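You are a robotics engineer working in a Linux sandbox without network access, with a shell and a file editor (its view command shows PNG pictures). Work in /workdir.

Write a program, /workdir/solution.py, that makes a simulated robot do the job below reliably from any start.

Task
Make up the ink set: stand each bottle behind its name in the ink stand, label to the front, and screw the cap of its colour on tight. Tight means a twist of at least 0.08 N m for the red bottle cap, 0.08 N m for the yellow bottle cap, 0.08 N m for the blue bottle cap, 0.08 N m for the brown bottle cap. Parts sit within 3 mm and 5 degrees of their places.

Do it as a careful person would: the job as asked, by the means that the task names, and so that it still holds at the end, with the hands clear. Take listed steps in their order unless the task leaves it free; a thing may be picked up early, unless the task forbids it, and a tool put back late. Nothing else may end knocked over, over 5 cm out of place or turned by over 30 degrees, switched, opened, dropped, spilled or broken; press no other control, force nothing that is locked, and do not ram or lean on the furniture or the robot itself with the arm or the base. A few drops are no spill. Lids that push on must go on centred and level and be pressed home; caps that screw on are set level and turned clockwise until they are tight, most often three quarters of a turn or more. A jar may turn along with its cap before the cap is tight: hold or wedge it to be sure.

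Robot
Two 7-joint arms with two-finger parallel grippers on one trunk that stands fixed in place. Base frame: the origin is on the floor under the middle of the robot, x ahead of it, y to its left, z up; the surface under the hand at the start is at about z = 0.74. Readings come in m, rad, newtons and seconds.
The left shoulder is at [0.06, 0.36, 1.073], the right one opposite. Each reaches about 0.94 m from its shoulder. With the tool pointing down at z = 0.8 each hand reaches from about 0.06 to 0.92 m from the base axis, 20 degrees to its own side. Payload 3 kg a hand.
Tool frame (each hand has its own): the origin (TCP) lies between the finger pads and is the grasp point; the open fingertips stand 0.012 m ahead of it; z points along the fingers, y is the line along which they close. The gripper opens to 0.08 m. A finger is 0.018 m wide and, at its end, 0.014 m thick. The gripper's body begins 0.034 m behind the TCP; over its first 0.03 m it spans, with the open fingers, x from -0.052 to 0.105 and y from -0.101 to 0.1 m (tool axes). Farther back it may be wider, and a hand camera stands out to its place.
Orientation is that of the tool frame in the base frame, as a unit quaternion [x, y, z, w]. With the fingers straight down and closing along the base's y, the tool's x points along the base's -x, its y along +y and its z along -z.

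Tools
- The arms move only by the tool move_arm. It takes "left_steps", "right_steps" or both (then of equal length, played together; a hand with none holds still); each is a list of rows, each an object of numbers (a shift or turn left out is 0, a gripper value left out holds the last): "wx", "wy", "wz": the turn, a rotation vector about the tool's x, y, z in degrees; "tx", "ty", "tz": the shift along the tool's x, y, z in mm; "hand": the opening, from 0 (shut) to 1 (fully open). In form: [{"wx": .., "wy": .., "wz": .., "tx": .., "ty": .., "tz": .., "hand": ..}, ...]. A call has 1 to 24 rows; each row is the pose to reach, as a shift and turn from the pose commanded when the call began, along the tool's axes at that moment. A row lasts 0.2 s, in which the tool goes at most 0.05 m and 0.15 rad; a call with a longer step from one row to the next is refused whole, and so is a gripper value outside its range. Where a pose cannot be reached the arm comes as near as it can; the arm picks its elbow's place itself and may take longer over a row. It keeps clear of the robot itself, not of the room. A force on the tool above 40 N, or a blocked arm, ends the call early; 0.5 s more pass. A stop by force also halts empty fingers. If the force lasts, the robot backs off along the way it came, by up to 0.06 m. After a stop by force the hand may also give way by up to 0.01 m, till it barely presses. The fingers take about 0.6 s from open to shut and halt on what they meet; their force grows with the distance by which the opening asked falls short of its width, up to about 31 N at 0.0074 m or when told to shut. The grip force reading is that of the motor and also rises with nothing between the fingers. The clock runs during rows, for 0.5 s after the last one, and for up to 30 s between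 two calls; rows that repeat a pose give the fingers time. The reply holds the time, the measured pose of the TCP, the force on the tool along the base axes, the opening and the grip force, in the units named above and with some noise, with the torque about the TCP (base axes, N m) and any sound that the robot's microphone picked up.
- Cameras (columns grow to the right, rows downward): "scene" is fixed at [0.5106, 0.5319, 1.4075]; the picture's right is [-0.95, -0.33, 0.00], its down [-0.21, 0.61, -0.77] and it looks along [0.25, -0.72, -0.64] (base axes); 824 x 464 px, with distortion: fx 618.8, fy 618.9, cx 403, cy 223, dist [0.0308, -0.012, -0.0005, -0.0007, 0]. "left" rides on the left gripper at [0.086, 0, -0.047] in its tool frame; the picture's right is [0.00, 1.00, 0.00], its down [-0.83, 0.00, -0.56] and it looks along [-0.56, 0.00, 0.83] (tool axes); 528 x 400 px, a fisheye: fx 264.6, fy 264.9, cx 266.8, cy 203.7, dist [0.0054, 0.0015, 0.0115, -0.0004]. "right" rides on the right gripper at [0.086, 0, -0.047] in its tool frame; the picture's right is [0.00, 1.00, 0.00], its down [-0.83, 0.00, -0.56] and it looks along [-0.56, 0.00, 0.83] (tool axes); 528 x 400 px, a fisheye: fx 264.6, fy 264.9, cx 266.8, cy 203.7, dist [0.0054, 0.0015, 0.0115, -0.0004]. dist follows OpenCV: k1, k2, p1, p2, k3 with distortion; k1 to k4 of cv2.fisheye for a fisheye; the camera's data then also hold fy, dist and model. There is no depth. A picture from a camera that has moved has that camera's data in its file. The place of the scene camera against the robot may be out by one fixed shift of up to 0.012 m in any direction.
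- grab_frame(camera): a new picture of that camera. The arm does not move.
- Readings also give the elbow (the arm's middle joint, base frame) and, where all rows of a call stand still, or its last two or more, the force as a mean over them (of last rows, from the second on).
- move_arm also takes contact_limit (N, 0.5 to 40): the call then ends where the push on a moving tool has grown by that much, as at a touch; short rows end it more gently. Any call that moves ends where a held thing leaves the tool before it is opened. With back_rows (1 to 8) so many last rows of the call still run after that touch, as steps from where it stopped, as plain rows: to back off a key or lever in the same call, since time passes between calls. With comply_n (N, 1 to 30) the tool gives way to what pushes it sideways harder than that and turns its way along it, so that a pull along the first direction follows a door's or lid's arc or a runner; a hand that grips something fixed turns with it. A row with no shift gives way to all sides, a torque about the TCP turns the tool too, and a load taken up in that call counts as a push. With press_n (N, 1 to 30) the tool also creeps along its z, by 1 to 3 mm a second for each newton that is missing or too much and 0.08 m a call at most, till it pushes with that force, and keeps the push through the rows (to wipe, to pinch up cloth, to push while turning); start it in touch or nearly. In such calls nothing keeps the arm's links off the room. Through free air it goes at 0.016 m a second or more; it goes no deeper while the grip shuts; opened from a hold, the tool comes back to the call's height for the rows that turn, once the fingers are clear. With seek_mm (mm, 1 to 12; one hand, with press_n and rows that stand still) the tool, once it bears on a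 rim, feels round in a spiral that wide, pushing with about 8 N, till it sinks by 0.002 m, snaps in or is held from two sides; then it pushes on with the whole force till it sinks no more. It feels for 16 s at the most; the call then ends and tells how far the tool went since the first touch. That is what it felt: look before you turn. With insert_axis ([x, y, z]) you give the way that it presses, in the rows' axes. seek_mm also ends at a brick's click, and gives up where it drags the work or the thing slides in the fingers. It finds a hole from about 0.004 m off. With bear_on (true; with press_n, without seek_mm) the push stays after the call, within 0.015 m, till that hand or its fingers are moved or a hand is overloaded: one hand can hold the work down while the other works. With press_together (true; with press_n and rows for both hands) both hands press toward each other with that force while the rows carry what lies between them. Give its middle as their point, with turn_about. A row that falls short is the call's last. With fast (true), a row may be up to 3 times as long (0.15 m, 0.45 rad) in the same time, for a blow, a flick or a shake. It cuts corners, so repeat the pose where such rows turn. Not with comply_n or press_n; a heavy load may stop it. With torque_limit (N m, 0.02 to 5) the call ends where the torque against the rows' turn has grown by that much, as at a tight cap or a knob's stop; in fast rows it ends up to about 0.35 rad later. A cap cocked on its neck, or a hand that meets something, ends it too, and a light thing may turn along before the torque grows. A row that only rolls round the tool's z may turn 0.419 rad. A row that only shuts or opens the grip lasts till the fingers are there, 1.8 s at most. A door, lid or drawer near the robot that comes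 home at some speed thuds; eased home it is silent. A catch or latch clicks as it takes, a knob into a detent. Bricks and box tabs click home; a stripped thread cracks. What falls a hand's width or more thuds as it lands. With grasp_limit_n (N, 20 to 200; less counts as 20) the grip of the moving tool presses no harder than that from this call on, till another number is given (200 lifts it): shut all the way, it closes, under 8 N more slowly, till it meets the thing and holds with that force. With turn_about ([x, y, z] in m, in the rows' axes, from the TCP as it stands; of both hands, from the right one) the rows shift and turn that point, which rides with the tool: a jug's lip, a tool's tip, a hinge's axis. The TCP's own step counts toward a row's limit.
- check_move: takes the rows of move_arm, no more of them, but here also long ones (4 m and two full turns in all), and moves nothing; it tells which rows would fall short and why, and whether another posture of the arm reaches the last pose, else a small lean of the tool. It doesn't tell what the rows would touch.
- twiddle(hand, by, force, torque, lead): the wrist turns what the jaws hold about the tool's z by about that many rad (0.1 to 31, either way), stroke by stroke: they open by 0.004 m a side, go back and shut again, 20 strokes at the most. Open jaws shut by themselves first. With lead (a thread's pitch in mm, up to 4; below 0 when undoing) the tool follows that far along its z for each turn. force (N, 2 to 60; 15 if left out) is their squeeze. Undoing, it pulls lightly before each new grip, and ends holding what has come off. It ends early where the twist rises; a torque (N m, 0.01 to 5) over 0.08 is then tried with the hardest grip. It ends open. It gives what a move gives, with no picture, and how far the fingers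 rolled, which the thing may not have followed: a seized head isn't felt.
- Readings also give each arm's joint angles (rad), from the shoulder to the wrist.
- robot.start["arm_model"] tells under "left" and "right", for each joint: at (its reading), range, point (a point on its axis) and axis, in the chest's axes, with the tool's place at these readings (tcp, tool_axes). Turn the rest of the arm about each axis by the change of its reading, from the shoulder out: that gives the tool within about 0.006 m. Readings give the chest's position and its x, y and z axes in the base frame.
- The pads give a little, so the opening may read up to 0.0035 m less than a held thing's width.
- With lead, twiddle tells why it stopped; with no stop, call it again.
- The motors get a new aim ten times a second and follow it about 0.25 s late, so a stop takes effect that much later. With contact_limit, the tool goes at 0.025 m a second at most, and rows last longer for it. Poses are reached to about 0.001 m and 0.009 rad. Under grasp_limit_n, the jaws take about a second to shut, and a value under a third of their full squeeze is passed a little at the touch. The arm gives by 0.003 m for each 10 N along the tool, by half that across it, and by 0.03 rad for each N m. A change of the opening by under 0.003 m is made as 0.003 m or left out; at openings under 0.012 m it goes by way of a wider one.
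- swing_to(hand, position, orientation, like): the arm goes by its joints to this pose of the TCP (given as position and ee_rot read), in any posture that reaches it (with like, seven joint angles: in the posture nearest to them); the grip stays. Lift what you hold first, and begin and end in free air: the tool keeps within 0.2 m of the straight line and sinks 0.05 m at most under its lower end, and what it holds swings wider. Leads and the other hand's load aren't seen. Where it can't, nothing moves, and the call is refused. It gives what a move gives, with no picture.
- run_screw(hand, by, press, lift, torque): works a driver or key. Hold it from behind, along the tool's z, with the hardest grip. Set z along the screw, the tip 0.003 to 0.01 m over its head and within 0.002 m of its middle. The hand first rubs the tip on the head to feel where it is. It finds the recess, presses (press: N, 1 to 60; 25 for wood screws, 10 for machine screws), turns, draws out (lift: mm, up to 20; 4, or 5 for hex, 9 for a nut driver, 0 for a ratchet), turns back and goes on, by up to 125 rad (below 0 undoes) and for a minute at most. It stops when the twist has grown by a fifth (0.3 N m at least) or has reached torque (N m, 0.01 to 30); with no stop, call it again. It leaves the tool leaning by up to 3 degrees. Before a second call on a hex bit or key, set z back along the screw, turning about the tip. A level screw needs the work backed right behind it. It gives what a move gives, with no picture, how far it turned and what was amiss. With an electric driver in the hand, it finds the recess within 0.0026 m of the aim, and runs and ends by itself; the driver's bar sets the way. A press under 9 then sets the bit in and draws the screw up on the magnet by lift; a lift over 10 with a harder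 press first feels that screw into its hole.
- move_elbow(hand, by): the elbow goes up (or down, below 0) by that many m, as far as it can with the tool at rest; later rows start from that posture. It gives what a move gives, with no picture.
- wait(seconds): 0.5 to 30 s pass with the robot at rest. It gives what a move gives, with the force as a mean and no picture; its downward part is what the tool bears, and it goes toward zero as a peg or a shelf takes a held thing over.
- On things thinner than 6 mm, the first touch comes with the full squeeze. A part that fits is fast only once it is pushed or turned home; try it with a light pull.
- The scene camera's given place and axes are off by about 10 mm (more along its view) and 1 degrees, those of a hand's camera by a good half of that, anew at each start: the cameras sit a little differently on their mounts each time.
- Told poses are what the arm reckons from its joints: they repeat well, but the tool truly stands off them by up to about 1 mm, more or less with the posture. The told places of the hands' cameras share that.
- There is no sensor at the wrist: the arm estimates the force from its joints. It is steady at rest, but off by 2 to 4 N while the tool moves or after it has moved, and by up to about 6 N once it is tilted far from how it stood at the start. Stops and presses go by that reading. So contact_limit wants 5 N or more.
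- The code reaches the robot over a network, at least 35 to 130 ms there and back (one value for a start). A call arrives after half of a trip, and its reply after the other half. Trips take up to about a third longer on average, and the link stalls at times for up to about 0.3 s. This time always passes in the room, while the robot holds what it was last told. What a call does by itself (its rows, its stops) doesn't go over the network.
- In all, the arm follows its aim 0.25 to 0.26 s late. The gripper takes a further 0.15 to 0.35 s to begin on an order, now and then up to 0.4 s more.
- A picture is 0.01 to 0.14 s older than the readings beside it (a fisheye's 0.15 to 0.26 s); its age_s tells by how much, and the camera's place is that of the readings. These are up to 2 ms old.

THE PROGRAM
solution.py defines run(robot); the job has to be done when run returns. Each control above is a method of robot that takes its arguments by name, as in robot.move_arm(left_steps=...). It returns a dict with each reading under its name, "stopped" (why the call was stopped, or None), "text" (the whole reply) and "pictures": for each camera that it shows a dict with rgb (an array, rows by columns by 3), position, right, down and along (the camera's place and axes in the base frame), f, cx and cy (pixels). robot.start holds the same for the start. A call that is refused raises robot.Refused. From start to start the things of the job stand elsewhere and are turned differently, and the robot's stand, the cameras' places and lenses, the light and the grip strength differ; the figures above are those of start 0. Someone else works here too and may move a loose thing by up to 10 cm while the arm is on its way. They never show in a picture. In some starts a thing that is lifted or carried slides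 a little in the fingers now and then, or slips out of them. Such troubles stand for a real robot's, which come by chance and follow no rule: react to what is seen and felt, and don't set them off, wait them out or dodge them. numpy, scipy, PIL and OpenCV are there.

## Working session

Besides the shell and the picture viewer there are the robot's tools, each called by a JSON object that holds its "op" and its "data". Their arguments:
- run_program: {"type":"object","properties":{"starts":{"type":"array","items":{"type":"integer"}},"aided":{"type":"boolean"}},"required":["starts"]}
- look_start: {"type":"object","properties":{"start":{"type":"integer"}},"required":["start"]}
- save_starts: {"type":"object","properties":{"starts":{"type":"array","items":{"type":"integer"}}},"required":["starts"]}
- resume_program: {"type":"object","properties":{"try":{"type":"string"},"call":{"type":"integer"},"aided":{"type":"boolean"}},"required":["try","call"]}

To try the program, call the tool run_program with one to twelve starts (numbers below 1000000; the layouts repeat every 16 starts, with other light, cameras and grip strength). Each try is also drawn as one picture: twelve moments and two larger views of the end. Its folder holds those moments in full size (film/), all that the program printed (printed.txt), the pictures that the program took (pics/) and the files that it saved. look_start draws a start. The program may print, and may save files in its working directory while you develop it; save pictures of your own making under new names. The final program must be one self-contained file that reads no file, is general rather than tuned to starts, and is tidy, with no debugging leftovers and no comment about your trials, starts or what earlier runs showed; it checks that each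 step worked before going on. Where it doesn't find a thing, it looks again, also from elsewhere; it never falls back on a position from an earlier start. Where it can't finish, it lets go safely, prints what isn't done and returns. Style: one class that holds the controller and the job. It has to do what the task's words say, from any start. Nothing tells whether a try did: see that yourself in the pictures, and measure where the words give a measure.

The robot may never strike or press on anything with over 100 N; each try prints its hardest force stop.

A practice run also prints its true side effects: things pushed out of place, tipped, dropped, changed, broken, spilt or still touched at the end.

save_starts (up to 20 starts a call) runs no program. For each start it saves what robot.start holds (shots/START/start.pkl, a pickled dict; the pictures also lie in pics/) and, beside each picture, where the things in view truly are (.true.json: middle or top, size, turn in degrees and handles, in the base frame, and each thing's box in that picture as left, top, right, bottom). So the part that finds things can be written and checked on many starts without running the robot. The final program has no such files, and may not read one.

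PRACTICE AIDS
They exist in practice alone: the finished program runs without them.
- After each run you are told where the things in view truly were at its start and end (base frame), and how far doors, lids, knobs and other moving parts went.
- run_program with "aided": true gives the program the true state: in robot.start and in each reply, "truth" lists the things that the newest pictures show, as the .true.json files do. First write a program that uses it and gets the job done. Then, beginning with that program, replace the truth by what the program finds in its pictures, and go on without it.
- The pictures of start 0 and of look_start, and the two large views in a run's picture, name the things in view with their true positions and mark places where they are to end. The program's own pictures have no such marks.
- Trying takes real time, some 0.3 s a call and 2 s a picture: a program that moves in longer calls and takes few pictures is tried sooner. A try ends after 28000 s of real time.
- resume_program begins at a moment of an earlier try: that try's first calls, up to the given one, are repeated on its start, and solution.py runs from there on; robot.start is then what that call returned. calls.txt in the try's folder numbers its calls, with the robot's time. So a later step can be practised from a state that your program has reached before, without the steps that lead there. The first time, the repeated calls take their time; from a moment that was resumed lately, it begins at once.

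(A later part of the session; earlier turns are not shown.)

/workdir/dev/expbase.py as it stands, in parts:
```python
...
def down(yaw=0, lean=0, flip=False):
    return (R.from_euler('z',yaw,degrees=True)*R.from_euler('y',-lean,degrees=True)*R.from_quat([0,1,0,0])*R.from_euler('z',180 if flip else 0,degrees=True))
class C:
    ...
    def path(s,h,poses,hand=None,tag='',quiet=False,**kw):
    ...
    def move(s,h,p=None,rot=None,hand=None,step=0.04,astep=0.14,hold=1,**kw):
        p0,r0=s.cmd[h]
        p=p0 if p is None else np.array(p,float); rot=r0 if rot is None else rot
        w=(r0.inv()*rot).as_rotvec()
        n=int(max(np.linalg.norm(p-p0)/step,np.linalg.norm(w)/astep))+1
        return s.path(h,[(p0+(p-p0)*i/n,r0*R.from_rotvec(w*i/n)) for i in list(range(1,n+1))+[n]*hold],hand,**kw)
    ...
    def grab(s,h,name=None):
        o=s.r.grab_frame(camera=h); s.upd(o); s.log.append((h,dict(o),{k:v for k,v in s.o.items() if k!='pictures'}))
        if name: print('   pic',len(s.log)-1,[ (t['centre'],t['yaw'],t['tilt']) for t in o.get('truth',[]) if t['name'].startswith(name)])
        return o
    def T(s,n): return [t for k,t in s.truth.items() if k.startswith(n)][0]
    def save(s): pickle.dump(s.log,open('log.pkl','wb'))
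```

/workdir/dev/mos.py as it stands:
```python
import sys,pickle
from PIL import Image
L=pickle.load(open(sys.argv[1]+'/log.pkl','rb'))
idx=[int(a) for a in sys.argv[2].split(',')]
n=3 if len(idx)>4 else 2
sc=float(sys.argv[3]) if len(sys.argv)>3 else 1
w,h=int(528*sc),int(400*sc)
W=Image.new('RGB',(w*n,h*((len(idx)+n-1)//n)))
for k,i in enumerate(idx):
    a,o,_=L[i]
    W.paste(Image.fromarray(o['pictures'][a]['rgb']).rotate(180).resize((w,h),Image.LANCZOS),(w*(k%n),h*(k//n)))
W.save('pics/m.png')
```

```bash
cd /workdir; head -30 runs/008_start12/printed.txt | cut -c1-170; python3 dev/mos.py runs/008_start12 1,2,3,5,20,24 1
```

```text
54.0  r [ 693.  -112.1  756.8] err [ 0.  -0.1  0.3] [-0.13 -0.18  0.26] F [-1.1, -1.3, 0.0] T [0.05, 0.02, 0.24] op 0.0499 0.2  
      q [0.588, 0.956, -0.281, 1.969, -0.208, -0.565, -2.756] [0.3261, -0.21, 1.1901]
   pic 0 [([0.693, -0.112, 0.748], -104.0, 0)]
56.4  r [ 693.  -112.   756.7] err [0.  0.  0.2] [-0.13 -0.18  0.26] F [-1.2, -1.3, 0.0] T [0.05, 0.02, 0.24] op 0.0269 18.8  
   pic 1 [([0.693, -0.112, 0.848], -104.0, 0)]
61.8  r [880.5   4.6 845.1] err [0.  0.6 0.1] [ 0.08 -0.01  0.32] F [-0.3, 1.2, -1.3] T [-0.04, 0.01, -0.02] op 0.0269 18.7  
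      q [0.098, 1.421, 0.668, 0.794, -0.351, 0.354, -3.66] [0.376, -0.278, 1.0558]
   pic 2 [([0.881, 0.004, 0.783], -180.0, 0), ([0.88, 0.005, 0.837], -78.0, 0)]
65.0  r [880.7   4.7 828.3] err [0.2 0.7 8.3] [ 0.08 -0.01  0.32] F [-0.4, 2.3, 0.6] T [-0.28, 0.09, 0.03] op 0.0269 18.4 stopped in row 12 (right hand): the force on the
      q [0.103, 1.492, 0.726, 0.719, -0.426, 0.372, -3.655] [0.3732, -0.2728, 1.0359]
   pic 3 [([0.88, 0.004, 0.783], -180.0, 0), ([0.88, 0.004, 0.819], -78.0, 0)]
0 [0.1  0.8  0.47] [-0.01  0.08  0.11] [-3.6, -0.2, 2.2] [0.12, -0.26, 0.19] 18.4 cap [0.88, 0.005, 0.819] -122.0 0 bottle 179.0 0.783 
      q [0.494, 1.381, -0.169, 0.716, -0.48, 0.375, -2.271] [0.3528, -0.2181, 1.0531]
        [1.2, 0.6, -1.2] [-0.02, 0.2, 0.21] 0.0271
1 [-0.2   0.7  -0.27] [ 0.1  -0.03  0.15] [-3.4, -0.1, -0.2] [-0.17, -0.33, 0.09] 18.1 cap [0.88, 0.005, 0.819] -166.0 0 bottle 179.0 0.783 
        [-1.1, 0.0, -1.8] [-0.02, -0.07, -0.05] 0.0269
2 [ 0.   0.7 -0.1] [ 0.04 -0.03  0.  ] [-1.7, 0.9, -0.3] [-0.16, -0.11, -0.15] 18.4 cap [0.88, 0.005, 0.818] 150.0 0 bottle 178.0 0.783 
        [0.2, 0.8, -1.9] [-0.08, 0.17, 0.03] 0.0269
3 [ 0.    0.6  -0.73] [0.1  0.08 0.15] [-2.0, 0.3, -1.9] [-0.23, -0.25, 0.02] 17.0 cap [0.881, 0.004, 0.818] 106.0 1 bottle 179.0 0.783 
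        [-1.0, 0.7, -0.1] [-0.07, 0.09, -0.02] 0.0269
4 [-0.2   0.8  -0.67] [0.21 0.08 0.19] [-2.3, -2.1, -1.2] [0.14, -0.18, 0.17] 18.2 cap [0.881, 0.005, 0.818] 62.0 0 bottle 179.0 0.783 
        [-1.4, 1.6, -2.7] [-0.19, -0.06, -0.2] 0.0271
5 [-0.3  0.8 -0.5] [-0.05  0.08  0.21] [-1.5, -0.5, -2.0] [0.01, -0.13, 0.03] 18.0 cap [0.88, 0.005, 0.817] 18.0 0 bottle 178.0 0.783 
        [0.2, 0.8, -0.7] [-0.13, -0.08, -0.03] 0.0269
6 [-0.1   0.9  -0.43] [-0.05 -0.03  0.21] [-2.4, -2.1, -1.8] [-0.21, -0.24, 0.16] 18.6 cap [0.88, 0.005, 0.817] -26.0 0 bottle 180.0 0.783 
        [0.0, 3.5, -1.3] [-0.24, -0.04, -0.14] 0.0269
7 [-0.2   0.8  -0.57] [0.16 0.08 0.3 ] [-2.1, -1.0, -2.0] [-0.02, -0.18, 0.05] 17.9 cap [0.88, 0.005, 0.817] -70.0 0 bottle 178.0 0.783 
        [2.6, -1.1, -1.5] [0.06, 0.25, 0.39] 0.0269
8 [ 0.1  0.9 -0.8] [ 0.17 -0.18  0.3 ] [-2.1, -0.5, 0.0] [-0.09, -0.07, -0.08] 18.4 cap [0.88, 0.005, 0.816] -113.0 0 bottle 179.0 0.783 
        [-0.4, 2.6, -1.3] [-0.08, 0.06, -0.16] 0.0269
```

View /workdir/pics/m.png

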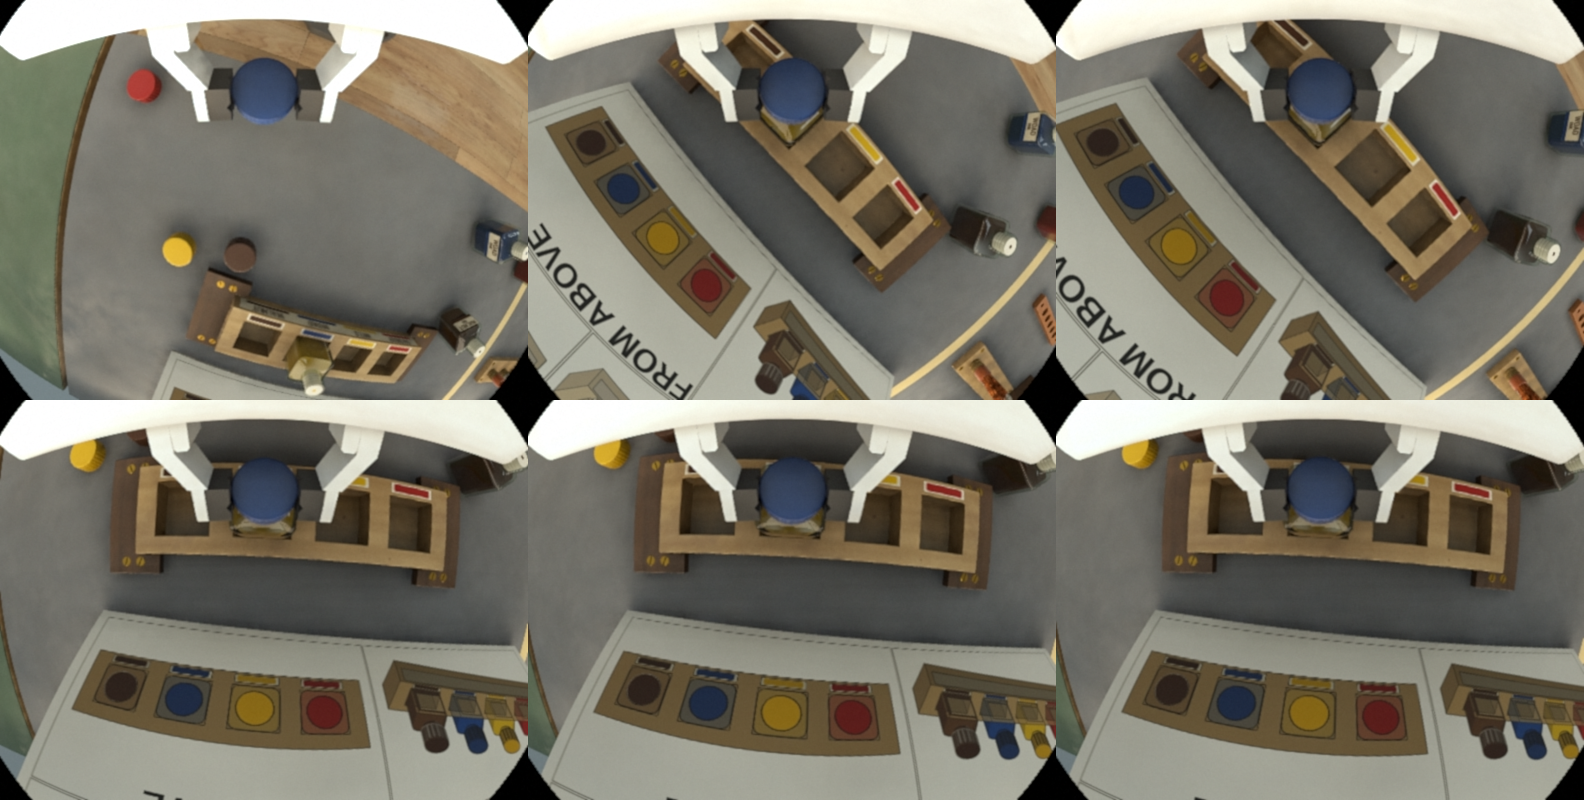

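```bash
cd /workdir; cat > dev/e6.py <<'E'
def run(robot):
    c=C(robot)
    def shot(h,tag):
        c.grab(h); c.log[-1][2]['tag']=tag; c.log[-1][2]['all']={k:dict(v) for k,v in c.truth.items()}
    S={'left':np.array([0.06,0.36]),'right':np.array([0.06,-0.36])}; sg={'left':1,'right':-1}
    M=lambda *a,**k: c.move(*a,quiet=True,hold=2,**k)
    M('right',[0.5,-0.48,1.05],down(0))
    M('left',[0.58,0.17,1.0],down(-10,15)); shot('left','over')
    M('right',[0.58,-0.2,1.0],down(10,15)); shot('right','over')
    M('right',[0.5,-0.48,1.05],down(0))
    if 'ink stand' not in c.truth:
        t=c.T('brush yoke')['centre']; c.truth['ink stand']=dict(centre=[t[0]+0.11,t[1]-0.44,0.754],yaw=-90.,name='ink stand')
    st=np.array(c.T('ink stand')['centre'][:2])
    for h in ['left','right']:
        d=st-S[h]; D=np.linalg.norm(d); az=np.degrees(np.arctan2(d[1],d[0]))
        p=S[h]+d/D*min(0.78,D-0.04)
        for r in [-55,0,55]:
            M(h,[*p,0.905],down(az+r)); shot(h,'cal')
        p=S[h]+d/D*min(0.84,D-0.03)
        M(h,[*p,0.885],down(az*0.5,18)); shot(h,'cal')
        names=['madder','weld','woad','walnut'] if h=='left' else ['red','yellow','blue','brown']
        for n in names:
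            if not any(k.startswith(n) for k in c.truth): continue
            b=c.T(n); x,y,_=b['centre']; d=np.array([x,y])-S[h]; az=np.degrees(np.arctan2(d[1],d[0])); far=np.linalg.norm(d)>0.78
            if h=='left':
                yaw=(b['yaw']+90+180)%360-180; phi=yaw-15 if abs(yaw)<50 else az
                M(h,[x,y,0.885],down(phi,8*far),hand=0.045); shot(h,'high '+n)
                x,y,_=c.T(n)['centre']
                M(h,[x,y,0.835]); shot(h,'hover '+n)
                M(h,[x,y,0.885])
            else:
                M(h,[x,y,0.885],down(az,10*far),hand=0.05)
                M(h,[x,y,0.83]); shot(h,'high '+n)
                x,y,_=c.T(n)['centre']
                M(h,[x,y,0.785]); shot(h,'hover '+n)
                M(h,[x,y,0.885])
        M(h,[0.5,0.48*sg[h],1.05],down(0),hand=0.08)
    c.save()
E
cat dev/expbase.py dev/e6.py > solution.py
```

```text
(no output)
```

{"op": "run_program", "data": {"starts": [32,34,35,36,38,39,41,44], "aided": true}}

```text
start 32: the program ran to its end; ended at 83 s after 68 calls; force stops 0; side effects: none; picture: runs/009_start32/film.png
truly, at the start (base frame, m): madder ink bottle middle [0.744, 0.178, 0.775], turned -94.0 degrees; weld ink bottle middle [0.694, -0.018, 0.775], turned 112.0 degrees; woad ink bottle middle [0.675, 0.059, 0.775], turned -84.0 degrees; walnut ink bottle middle [0.821, 0.181, 0.775], turned 19.0 degrees; red bottle cap middle [0.698, -0.299, 0.748], turned -114.0 degrees; yellow bottle cap middle [0.702, -0.152, 0.748], turned 76.0 degrees; blue bottle cap middle [0.78, -0.23, 0.748], turned -58.0 degrees; brown bottle cap middle [0.753, -0.144, 0.748], turned -75.0 degrees; brush yoke middle [0.72, 0.37, 0.745], turned -87.0 degrees; pine brush head middle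 [0.85, 0.278, 0.786], turned -90.0 degrees; hemp brush head middle [0.85, 0.319, 0.786], turned -90.0 degrees
truly, at the end (base frame, m): madder ink bottle middle [0.744, 0.178, 0.775], turned -94.0 degrees; weld ink bottle middle [0.694, -0.018, 0.775], turned 112.0 degrees; woad ink bottle middle [0.675, 0.059, 0.775], turned -84.0 degrees; walnut ink bottle middle [0.821, 0.181, 0.775], turned 19.0 degrees; red bottle cap middle [0.754, -0.345, 0.748], turned -112.0 degrees; yellow bottle cap middle [0.702, -0.152, 0.748], turned 76.0 degrees; blue bottle cap middle [0.78, -0.23, 0.748], turned -58.0 degrees; brown bottle cap middle [0.753, -0.144, 0.748], turned -75.0 degrees; brush yoke middle [0.72, 0.37, 0.745], turned -87.0 degrees; grooved cheek middle [0.66, -0.735, 0.75], turned -90.0 degrees; rush brush head middle [0.85, 0.442, 0.786], turned -90.0 degrees; heather brush head middle [0.85, 0.401, 0.786], turned -90.0 degrees; grooved cheek middle [0.708, -0.735, 0.75], turned 90.0 degrees

start 34: the program ran to its end; ended at 85 s after 68 calls; force stops 0; side effects: none; picture: runs/009_start34/film.png
truly, at the start (base frame, m): madder ink bottle middle [0.769, 0.318, 0.775], turned -75.0 degrees; weld ink bottle middle [0.738, 0.098, 0.775], turned 107.0 degrees; woad ink bottle middle [0.647, 0.09, 0.775], turned -112.0 degrees; walnut ink bottle middle [0.67, 0.167, 0.775], turned -23.0 degrees; red bottle cap middle [0.664, -0.126, 0.748], turned -110.0 degrees; yellow bottle cap middle [0.671, 0.001, 0.748], turned 108.0 degrees; blue bottle cap middle [0.822, -0.197, 0.748], turned -55.0 degrees; brown bottle cap middle [0.741, -0.054, 0.748], turned -122.0 degrees
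truly, at the end (base frame, m): madder ink bottle middle [0.769, 0.318, 0.775], turned -75.0 degrees; weld ink bottle middle [0.738, 0.098, 0.775], turned 107.0 degrees; woad ink bottle middle [0.647, 0.09, 0.775], turned -112.0 degrees; walnut ink bottle middle [0.67, 0.167, 0.775], turned -23.0 degrees; red bottle cap middle [0.664, -0.126, 0.748], turned -110.0 degrees; yellow bottle cap middle [0.671, 0.001, 0.748], turned 108.0 degrees; blue bottle cap middle [0.822, -0.197, 0.748], turned -55.0 degrees; brown bottle cap middle [0.741, -0.054, 0.748], turned -122.0 degrees; grooved cheek middle [0.66, -0.635, 0.75], turned -90.0 degrees; brush yoke middle [0.72, 0.47, 0.745], turned -87.0 degrees; grooved cheek middle [0.708, -0.635, 0.75], turned 90.0 degrees; mould divider middle [0.79, -0.565, 0.75], turned -87.0 degrees; flax brush head middle [0.85, 0.46, 0.786], turned -90.0 degrees; heather brush head middle [0.85, 0.501, 0.786], turned -90.0 degrees; mould divider middle [0.79, -0.612, 0.75], turned -92.0 degrees; hemp brush head middle [0.85, 0.419, 0.786], turned -90.0 degrees

start 35: the program ran to its end; ended at 87 s after 68 calls; force stops 0; side effects: none; picture: runs/009_start35/film.png
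truly, at the start (base frame, m): madder ink bottle middle [0.627, 0.294, 0.775], turned 61.0 degrees; weld ink bottle middle [0.664, 0.088, 0.775], turned -2.0 degrees; woad ink bottle middle [0.696, 0.241, 0.775], turned -74.0 degrees; walnut ink bottle middle [0.792, 0.208, 0.775], turned -83.0 degrees; red bottle cap middle [0.592, -0.136, 0.748], turned -122.0 degrees; yellow bottle cap middle [0.614, 0.032, 0.748], turned -63.0 degrees; blue bottle cap middle [0.621, -0.212, 0.748], turned 28.0 degrees; brown bottle cap middle [0.695, -0.067, 0.748], turned 133.0 degrees; brush yoke middle [0.67, 0.47, 0.745], turned -87.0 degrees; pine brush head middle [0.8, 0.378, 0.786], turned -90.0 degrees; ink stand middle [0.78, 0.03, 0.754], turned -90.0 degrees; hemp brush head middle [0.8, 0.419, 0.786], turned -90.0 degrees
truly, at the end (base frame, m): madder ink bottle middle [0.627, 0.294, 0.775], turned 61.0 degrees; weld ink bottle middle [0.664, 0.088, 0.775], turned -2.0 degrees; woad ink bottle middle [0.696, 0.241, 0.775], turned -74.0 degrees; walnut ink bottle middle [0.792, 0.208, 0.775], turned -83.0 degrees; red bottle cap middle [0.592, -0.136, 0.748], turned -122.0 degrees; yellow bottle cap middle [0.614, 0.032, 0.748], turned -63.0 degrees; blue bottle cap middle [0.621, -0.212, 0.748], turned 28.0 degrees; brown bottle cap middle [0.695, -0.067, 0.748], turned 133.0 degrees; brush yoke middle [0.67, 0.47, 0.745], turned -87.0 degrees; grooved cheek middle [0.61, -0.635, 0.75], turned -90.0 degrees; grooved cheek middle [0.658, -0.635, 0.75], turned 90.0 degrees; mould divider middle [0.74, -0.565, 0.75], turned -87.0 degrees; flax brush head middle [0.8, 0.46, 0.786], turned -90.0 degrees; heather brush head middle [0.8, 0.501, 0.786], turned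 -90.0 degrees; hemp brush head middle [0.8, 0.419, 0.786], turned -90.0 degrees; rush brush head middle [0.8, 0.542, 0.786], turned -90.0 degrees

start 36: the program ran to its end; ended at 89 s after 68 calls; force stops 0; side effects: none; picture: runs/009_start36/film.png
truly, at the start (base frame, m): madder ink bottle middle [0.605, 0.35, 0.775], turned -76.0 degrees; weld ink bottle middle [0.616, 0.178, 0.775], turned -154.0 degrees; woad ink bottle middle [0.67, 0.283, 0.775], turned 68.0 degrees; walnut ink bottle middle [0.803, 0.372, 0.775], turned -100.0 degrees; red bottle cap middle [0.62, -0.06, 0.748], turned -63.0 degrees; yellow bottle cap middle [0.612, 0.05, 0.748], turned -112.0 degrees; blue bottle cap middle [0.755, -0.116, 0.748], turned -41.0 degrees; brown bottle cap middle [0.691, 0.008, 0.748], turned -58.0 degrees; pine brush head middle [0.8, 0.478, 0.786], turned -90.0 degrees; brush yoke middle [0.67, 0.57, 0.745], turned -87.0 degrees; hemp brush head middle [0.8, 0.519, 0.786], turned -90.0 degrees; flax brush head middle [0.8, 0.56, 0.786], turned -90.0 degrees; heather brush head middle [0.8, 0.601, 0.786], turned -90.0 degrees
truly, at the end (base frame, m): madder ink bottle middle [0.605, 0.35, 0.775], turned -76.0 degrees; weld ink bottle middle [0.616, 0.178, 0.775], turned -154.0 degrees; woad ink bottle middle [0.67, 0.283, 0.775], turned 68.0 degrees; walnut ink bottle middle [0.803, 0.372, 0.775], turned -100.0 degrees; red bottle cap middle [0.62, -0.06, 0.748], turned -63.0 degrees; yellow bottle cap middle [0.612, 0.05, 0.748], turned -112.0 degrees; blue bottle cap middle [0.755, -0.116, 0.748], turned -41.0 degrees; brown bottle cap middle [0.691, 0.008, 0.748], turned -58.0 degrees; grooved cheek middle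 [0.61, -0.535, 0.75], turned -90.0 degrees; grooved cheek middle [0.658, -0.535, 0.75], turned 90.0 degrees; brush yoke middle [0.67, 0.57, 0.745], turned -87.0 degrees; mould divider middle [0.74, -0.465, 0.75], turned -87.0 degrees; mould divider middle [0.74, -0.512, 0.75], turned -92.0 degrees; mould divider middle [0.74, -0.559, 0.75], turned -88.0 degrees; pine brush head middle [0.8, 0.478, 0.786], turned -90.0 degrees; hemp brush head middle [0.8, 0.519, 0.786], turned -90.0 degrees

start 38: the program ran to its end; ended at 82 s after 68 calls; force stops 0; side effects: none; picture: runs/009_start38/film.png
truly, at the start (base frame, m): madder ink bottle middle [0.64, 0.274, 0.775], turned -63.0 degrees; weld ink bottle middle [0.63, 0.062, 0.775], turned 86.0 degrees; woad ink bottle middle [0.555, 0.076, 0.775], turned -57.0 degrees; walnut ink bottle middle [0.618, 0.152, 0.775], turned -63.0 degrees; red bottle cap middle [0.728, -0.161, 0.748], turned 138.0 degrees; yellow bottle cap middle [0.603, -0.01, 0.748], turned -32.0 degrees; blue bottle cap middle [0.561, -0.149, 0.748], turned -42.0 degrees; brown bottle cap middle [0.631, -0.157, 0.748], turned -88.0 degrees; pine brush head middle [0.75, 0.378, 0.786], turned -90.0 degrees; hemp brush head middle [0.75, 0.419, 0.786], turned -90.0 degrees; flax brush head middle [0.75, 0.46, 0.786], turned -90.0 degrees; brush yoke middle [0.62, 0.47, 0.745], turned -87.0 degrees; heather brush head middle [0.75, 0.501, 0.786], turned -90.0 degrees; rush brush head middle [0.75, 0.542, 0.786], turned -90.0 degrees; ink stand middle [0.73, 0.03, 0.754], turned -90.0 degrees
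truly, at the end (base frame, m): madder ink bottle middle [0.64, 0.274, 0.775], turned -63.0 degrees; weld ink bottle middle [0.63, 0.062, 0.775], turned 86.0 degrees; woad ink bottle middle [0.555, 0.076, 0.775], turned -57.0 degrees; walnut ink bottle middle [0.618, 0.152, 0.775], turned -63.0 degrees; red bottle cap middle [0.728, -0.161, 0.748], turned 138.0 degrees; yellow bottle cap middle [0.603, -0.01, 0.748], turned -32.0 degrees; blue bottle cap middle [0.561, -0.149, 0.748], turned -42.0 degrees; brown bottle cap middle [0.631, -0.157, 0.748], turned -88.0 degrees; brush yoke middle [0.62, 0.47, 0.745], turned -87.0 degrees; grooved cheek middle [0.56, -0.635, 0.75], turned -90.0 degrees; grooved cheek middle [0.608, -0.635, 0.75], turned 90.0 degrees; flax brush head middle [0.75, 0.46, 0.786], turned -90.0 degrees; heather brush head middle [0.75, 0.501, 0.786], turned -90.0 degrees; mould divider middle [0.69, -0.565, 0.75], turned -87.0 degrees; hemp brush head middle [0.75, 0.419, 0.786], turned -90.0 degrees; rush brush head middle [0.75, 0.542, 0.786], turned -90.0 degrees

start 39: the program ran to its end; ended at 80 s after 68 calls; force stops 0; side effects: none; picture: runs/009_start39/film.png
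truly, at the start (base frame, m): madder ink bottle middle [0.771, 0.314, 0.775], turned -107.0 degrees; weld ink bottle middle [0.738, 0.083, 0.775], turned -97.0 degrees; woad ink bottle middle [0.684, 0.223, 0.775], turned -108.0 degrees; walnut ink bottle middle [0.842, 0.288, 0.775], turned -31.0 degrees; red bottle cap middle [0.799, -0.156, 0.748], turned 117.0 degrees; yellow bottle cap middle [0.736, -0.069, 0.748], turned 17.0 degrees; blue bottle cap middle [0.793, -0.23, 0.748], turned 31.0 degrees; brown bottle cap middle [0.677, -0.169, 0.748], turned -114.0 degrees; pine brush head middle [0.85, 0.378, 0.786], turned -90.0 degrees; brush yoke middle [0.72, 0.47, 0.745], turned -87.0 degrees; hemp brush head middle [0.85, 0.419, 0.786], turned -90.0 degrees; ink stand middle [0.83, 0.03, 0.754], turned -90.0 degrees; flax brush head middle [0.85, 0.46, 0.786], turned -90.0 degrees
truly, at the end (base frame, m): madder ink bottle middle [0.771, 0.314, 0.775], turned -107.0 degrees; weld ink bottle middle [0.738, 0.083, 0.775], turned -97.0 degrees; woad ink bottle middle [0.684, 0.223, 0.775], turned -108.0 degrees; walnut ink bottle middle [0.842, 0.288, 0.775], turned -31.0 degrees; red bottle cap middle [0.721, -0.149, 0.748], turned 114.0 degrees; yellow bottle cap middle [0.736, -0.069, 0.748], turned 17.0 degrees; blue bottle cap middle [0.793, -0.23, 0.748], turned 31.0 degrees; brown bottle cap middle [0.677, -0.169, 0.748], turned -114.0 degrees; grooved cheek middle [0.66, -0.635, 0.75], turned -90.0 degrees; brush yoke middle [0.72, 0.47, 0.745], turned -87.0 degrees; grooved cheek middle [0.708, -0.635, 0.75], turned 90.0 degrees; mould divider middle [0.79, -0.565, 0.75], turned -87.0 degrees; flax brush head middle [0.85, 0.46, 0.786], turned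 -90.0 degrees; heather brush head middle [0.85, 0.501, 0.786], turned -90.0 degrees; mould divider middle [0.79, -0.612, 0.75], turned -92.0 degrees; hemp brush head middle [0.85, 0.419, 0.786], turned -90.0 degrees

start 41: the program ran to its end; ended at 85 s after 68 calls; force stops 0; side effects: none; picture: runs/009_start41/film.png
truly, at the start (base frame, m): madder ink bottle middle [0.739, 0.264, 0.775], turned 104.0 degrees; weld ink bottle middle [0.594, 0.07, 0.775], turned -171.0 degrees; woad ink bottle middle [0.586, 0.157, 0.775], turned -71.0 degrees; walnut ink bottle middle [0.729, 0.184, 0.775], turned -138.0 degrees; red bottle cap middle [0.54, -0.23, 0.748], turned -81.0 degrees; yellow bottle cap middle [0.622, -0.065, 0.748], turned 94.0 degrees; blue bottle cap middle [0.691, -0.272, 0.748], turned -46.0 degrees; brown bottle cap middle [0.57, -0.108, 0.748], turned -76.0 degrees; pine brush head middle [0.75, 0.328, 0.786], turned -90.0 degrees; hemp brush head middle [0.75, 0.369, 0.786], turned -90.0 degrees; flax brush head middle [0.75, 0.41, 0.786], turned -90.0 degrees; brush yoke middle [0.62, 0.42, 0.745], turned -87.0 degrees; heather brush head middle [0.75, 0.451, 0.786], turned -90.0 degrees; rush brush head middle [0.75, 0.492, 0.786], turned -90.0 degrees; ink stand middle [0.73, -0.02, 0.754], turned -90.0 degrees; ink set leaflet middle [0.91, -0.001, 0.873], turned -82.0 degrees
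truly, at the end (base frame, m): madder ink bottle middle [0.739, 0.264, 0.775], turned 104.0 degrees; weld ink bottle middle [0.594, 0.07, 0.775], turned -171.0 degrees; woad ink bottle middle [0.586, 0.157, 0.775], turned -71.0 degrees; walnut ink bottle middle [0.729, 0.184, 0.775], turned -138.0 degrees; red bottle cap middle [0.535, -0.303, 0.748], turned -73.0 degrees; yellow bottle cap middle [0.622, -0.065, 0.748], turned 94.0 degrees; blue bottle cap middle [0.691, -0.272, 0.748], turned -46.0 degrees; brown bottle cap middle [0.57, -0.108, 0.748], turned -76.0 degrees; brush yoke middle [0.62, 0.42, 0.745], turned -87.0 degrees; rush brush head middle [0.75, 0.492, 0.786], turned -90.0 degrees; heather brush head middle [0.75, 0.451, 0.786], turned -90.0 degrees; flax brush head middle [0.75, 0.41, 0.786], turned -90.0 degrees; grooved cheek middle [0.56, -0.685, 0.75], turned -90.0 degrees; hemp brush head middle [0.75, 0.369, 0.786], turned -90.0 degrees; grooved cheek middle [0.608, -0.685, 0.75], turned 90.0 degrees; mould divider middle [0.69, -0.615, 0.75], turned -87.0 degrees

start 44: the program ran to its end; ended at 88 s after 68 calls; force stops 0; side effects: none; picture: runs/009_start44/film.png
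truly, at the start (base frame, m): madder ink bottle middle [0.72, 0.286, 0.775], turned -82.0 degrees; weld ink bottle middle [0.784, 0.037, 0.775], turned 145.0 degrees; woad ink bottle middle [0.706, 0.167, 0.775], turned 29.0 degrees; walnut ink bottle middle [0.82, 0.186, 0.775], turned -58.0 degrees; red bottle cap middle [0.698, -0.221, 0.748], turned -116.0 degrees; yellow bottle cap middle [0.825, -0.143, 0.748], turned -105.0 degrees; blue bottle cap middle [0.702, -0.061, 0.748], turned -105.0 degrees; brown bottle cap middle [0.809, -0.09, 0.748], turned -110.0 degrees; ink stand middle [0.88, 0.03, 0.754], turned -90.0 degrees; brush yoke middle [0.77, 0.47, 0.745], turned -87.0 degrees
truly, at the end (base frame, m): madder ink bottle middle [0.72, 0.286, 0.775], turned -82.0 degrees; weld ink bottle middle [0.784, 0.037, 0.775], turned 145.0 degrees; woad ink bottle middle [0.706, 0.167, 0.775], turned 29.0 degrees; walnut ink bottle middle [0.82, 0.186, 0.775], turned -58.0 degrees; red bottle cap middle [0.698, -0.221, 0.748], turned -116.0 degrees; yellow bottle cap middle [0.825, -0.143, 0.748], turned -105.0 degrees; blue bottle cap middle [0.702, -0.061, 0.748], turned -105.0 degrees; brown bottle cap middle [0.809, -0.09, 0.748], turned -110.0 degrees; grooved cheek middle [0.71, -0.635, 0.75], turned -90.0 degrees; brush yoke middle [0.77, 0.47, 0.745], turned -87.0 degrees; grooved cheek middle [0.758, -0.635, 0.75], turned 90.0 degrees
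```

```bash
cd /workdir
cat > dev/data.py <<'E'
import pickle,glob,numpy as np
def load(pattern='runs/009_start*'):
    out={}
    for d in sorted(glob.glob(pattern)):
        L=pickle.load(open(d+'/log.pkl','rb'))
        out[int(d.split('start')[1])]=[dict(arm=h,pic=g['pictures'][h],state=s,tag=s.get('tag'),truth=s.get('all')) for h,g,s in L]
    return out
E
python3 - <<'E'
import sys; sys.path.insert(0,'dev')
from data import *
from PIL import Image
D=load()
W=Image.new('RGB',(528*3,400*4))
for k,(s,i) in enumerate([(32,0),(34,0),(35,1),(36,0),(38,1),(39,0),(41,0),(44,0),(44,2),(44,4),(39,3),(41,5)]):
    W.paste(Image.fromarray(D[s][i]['pic']['rgb']).rotate(180),(528*(k%3),400*(k//3)))
W.save('pics/m.png')
E
```

```text
(no output)
```

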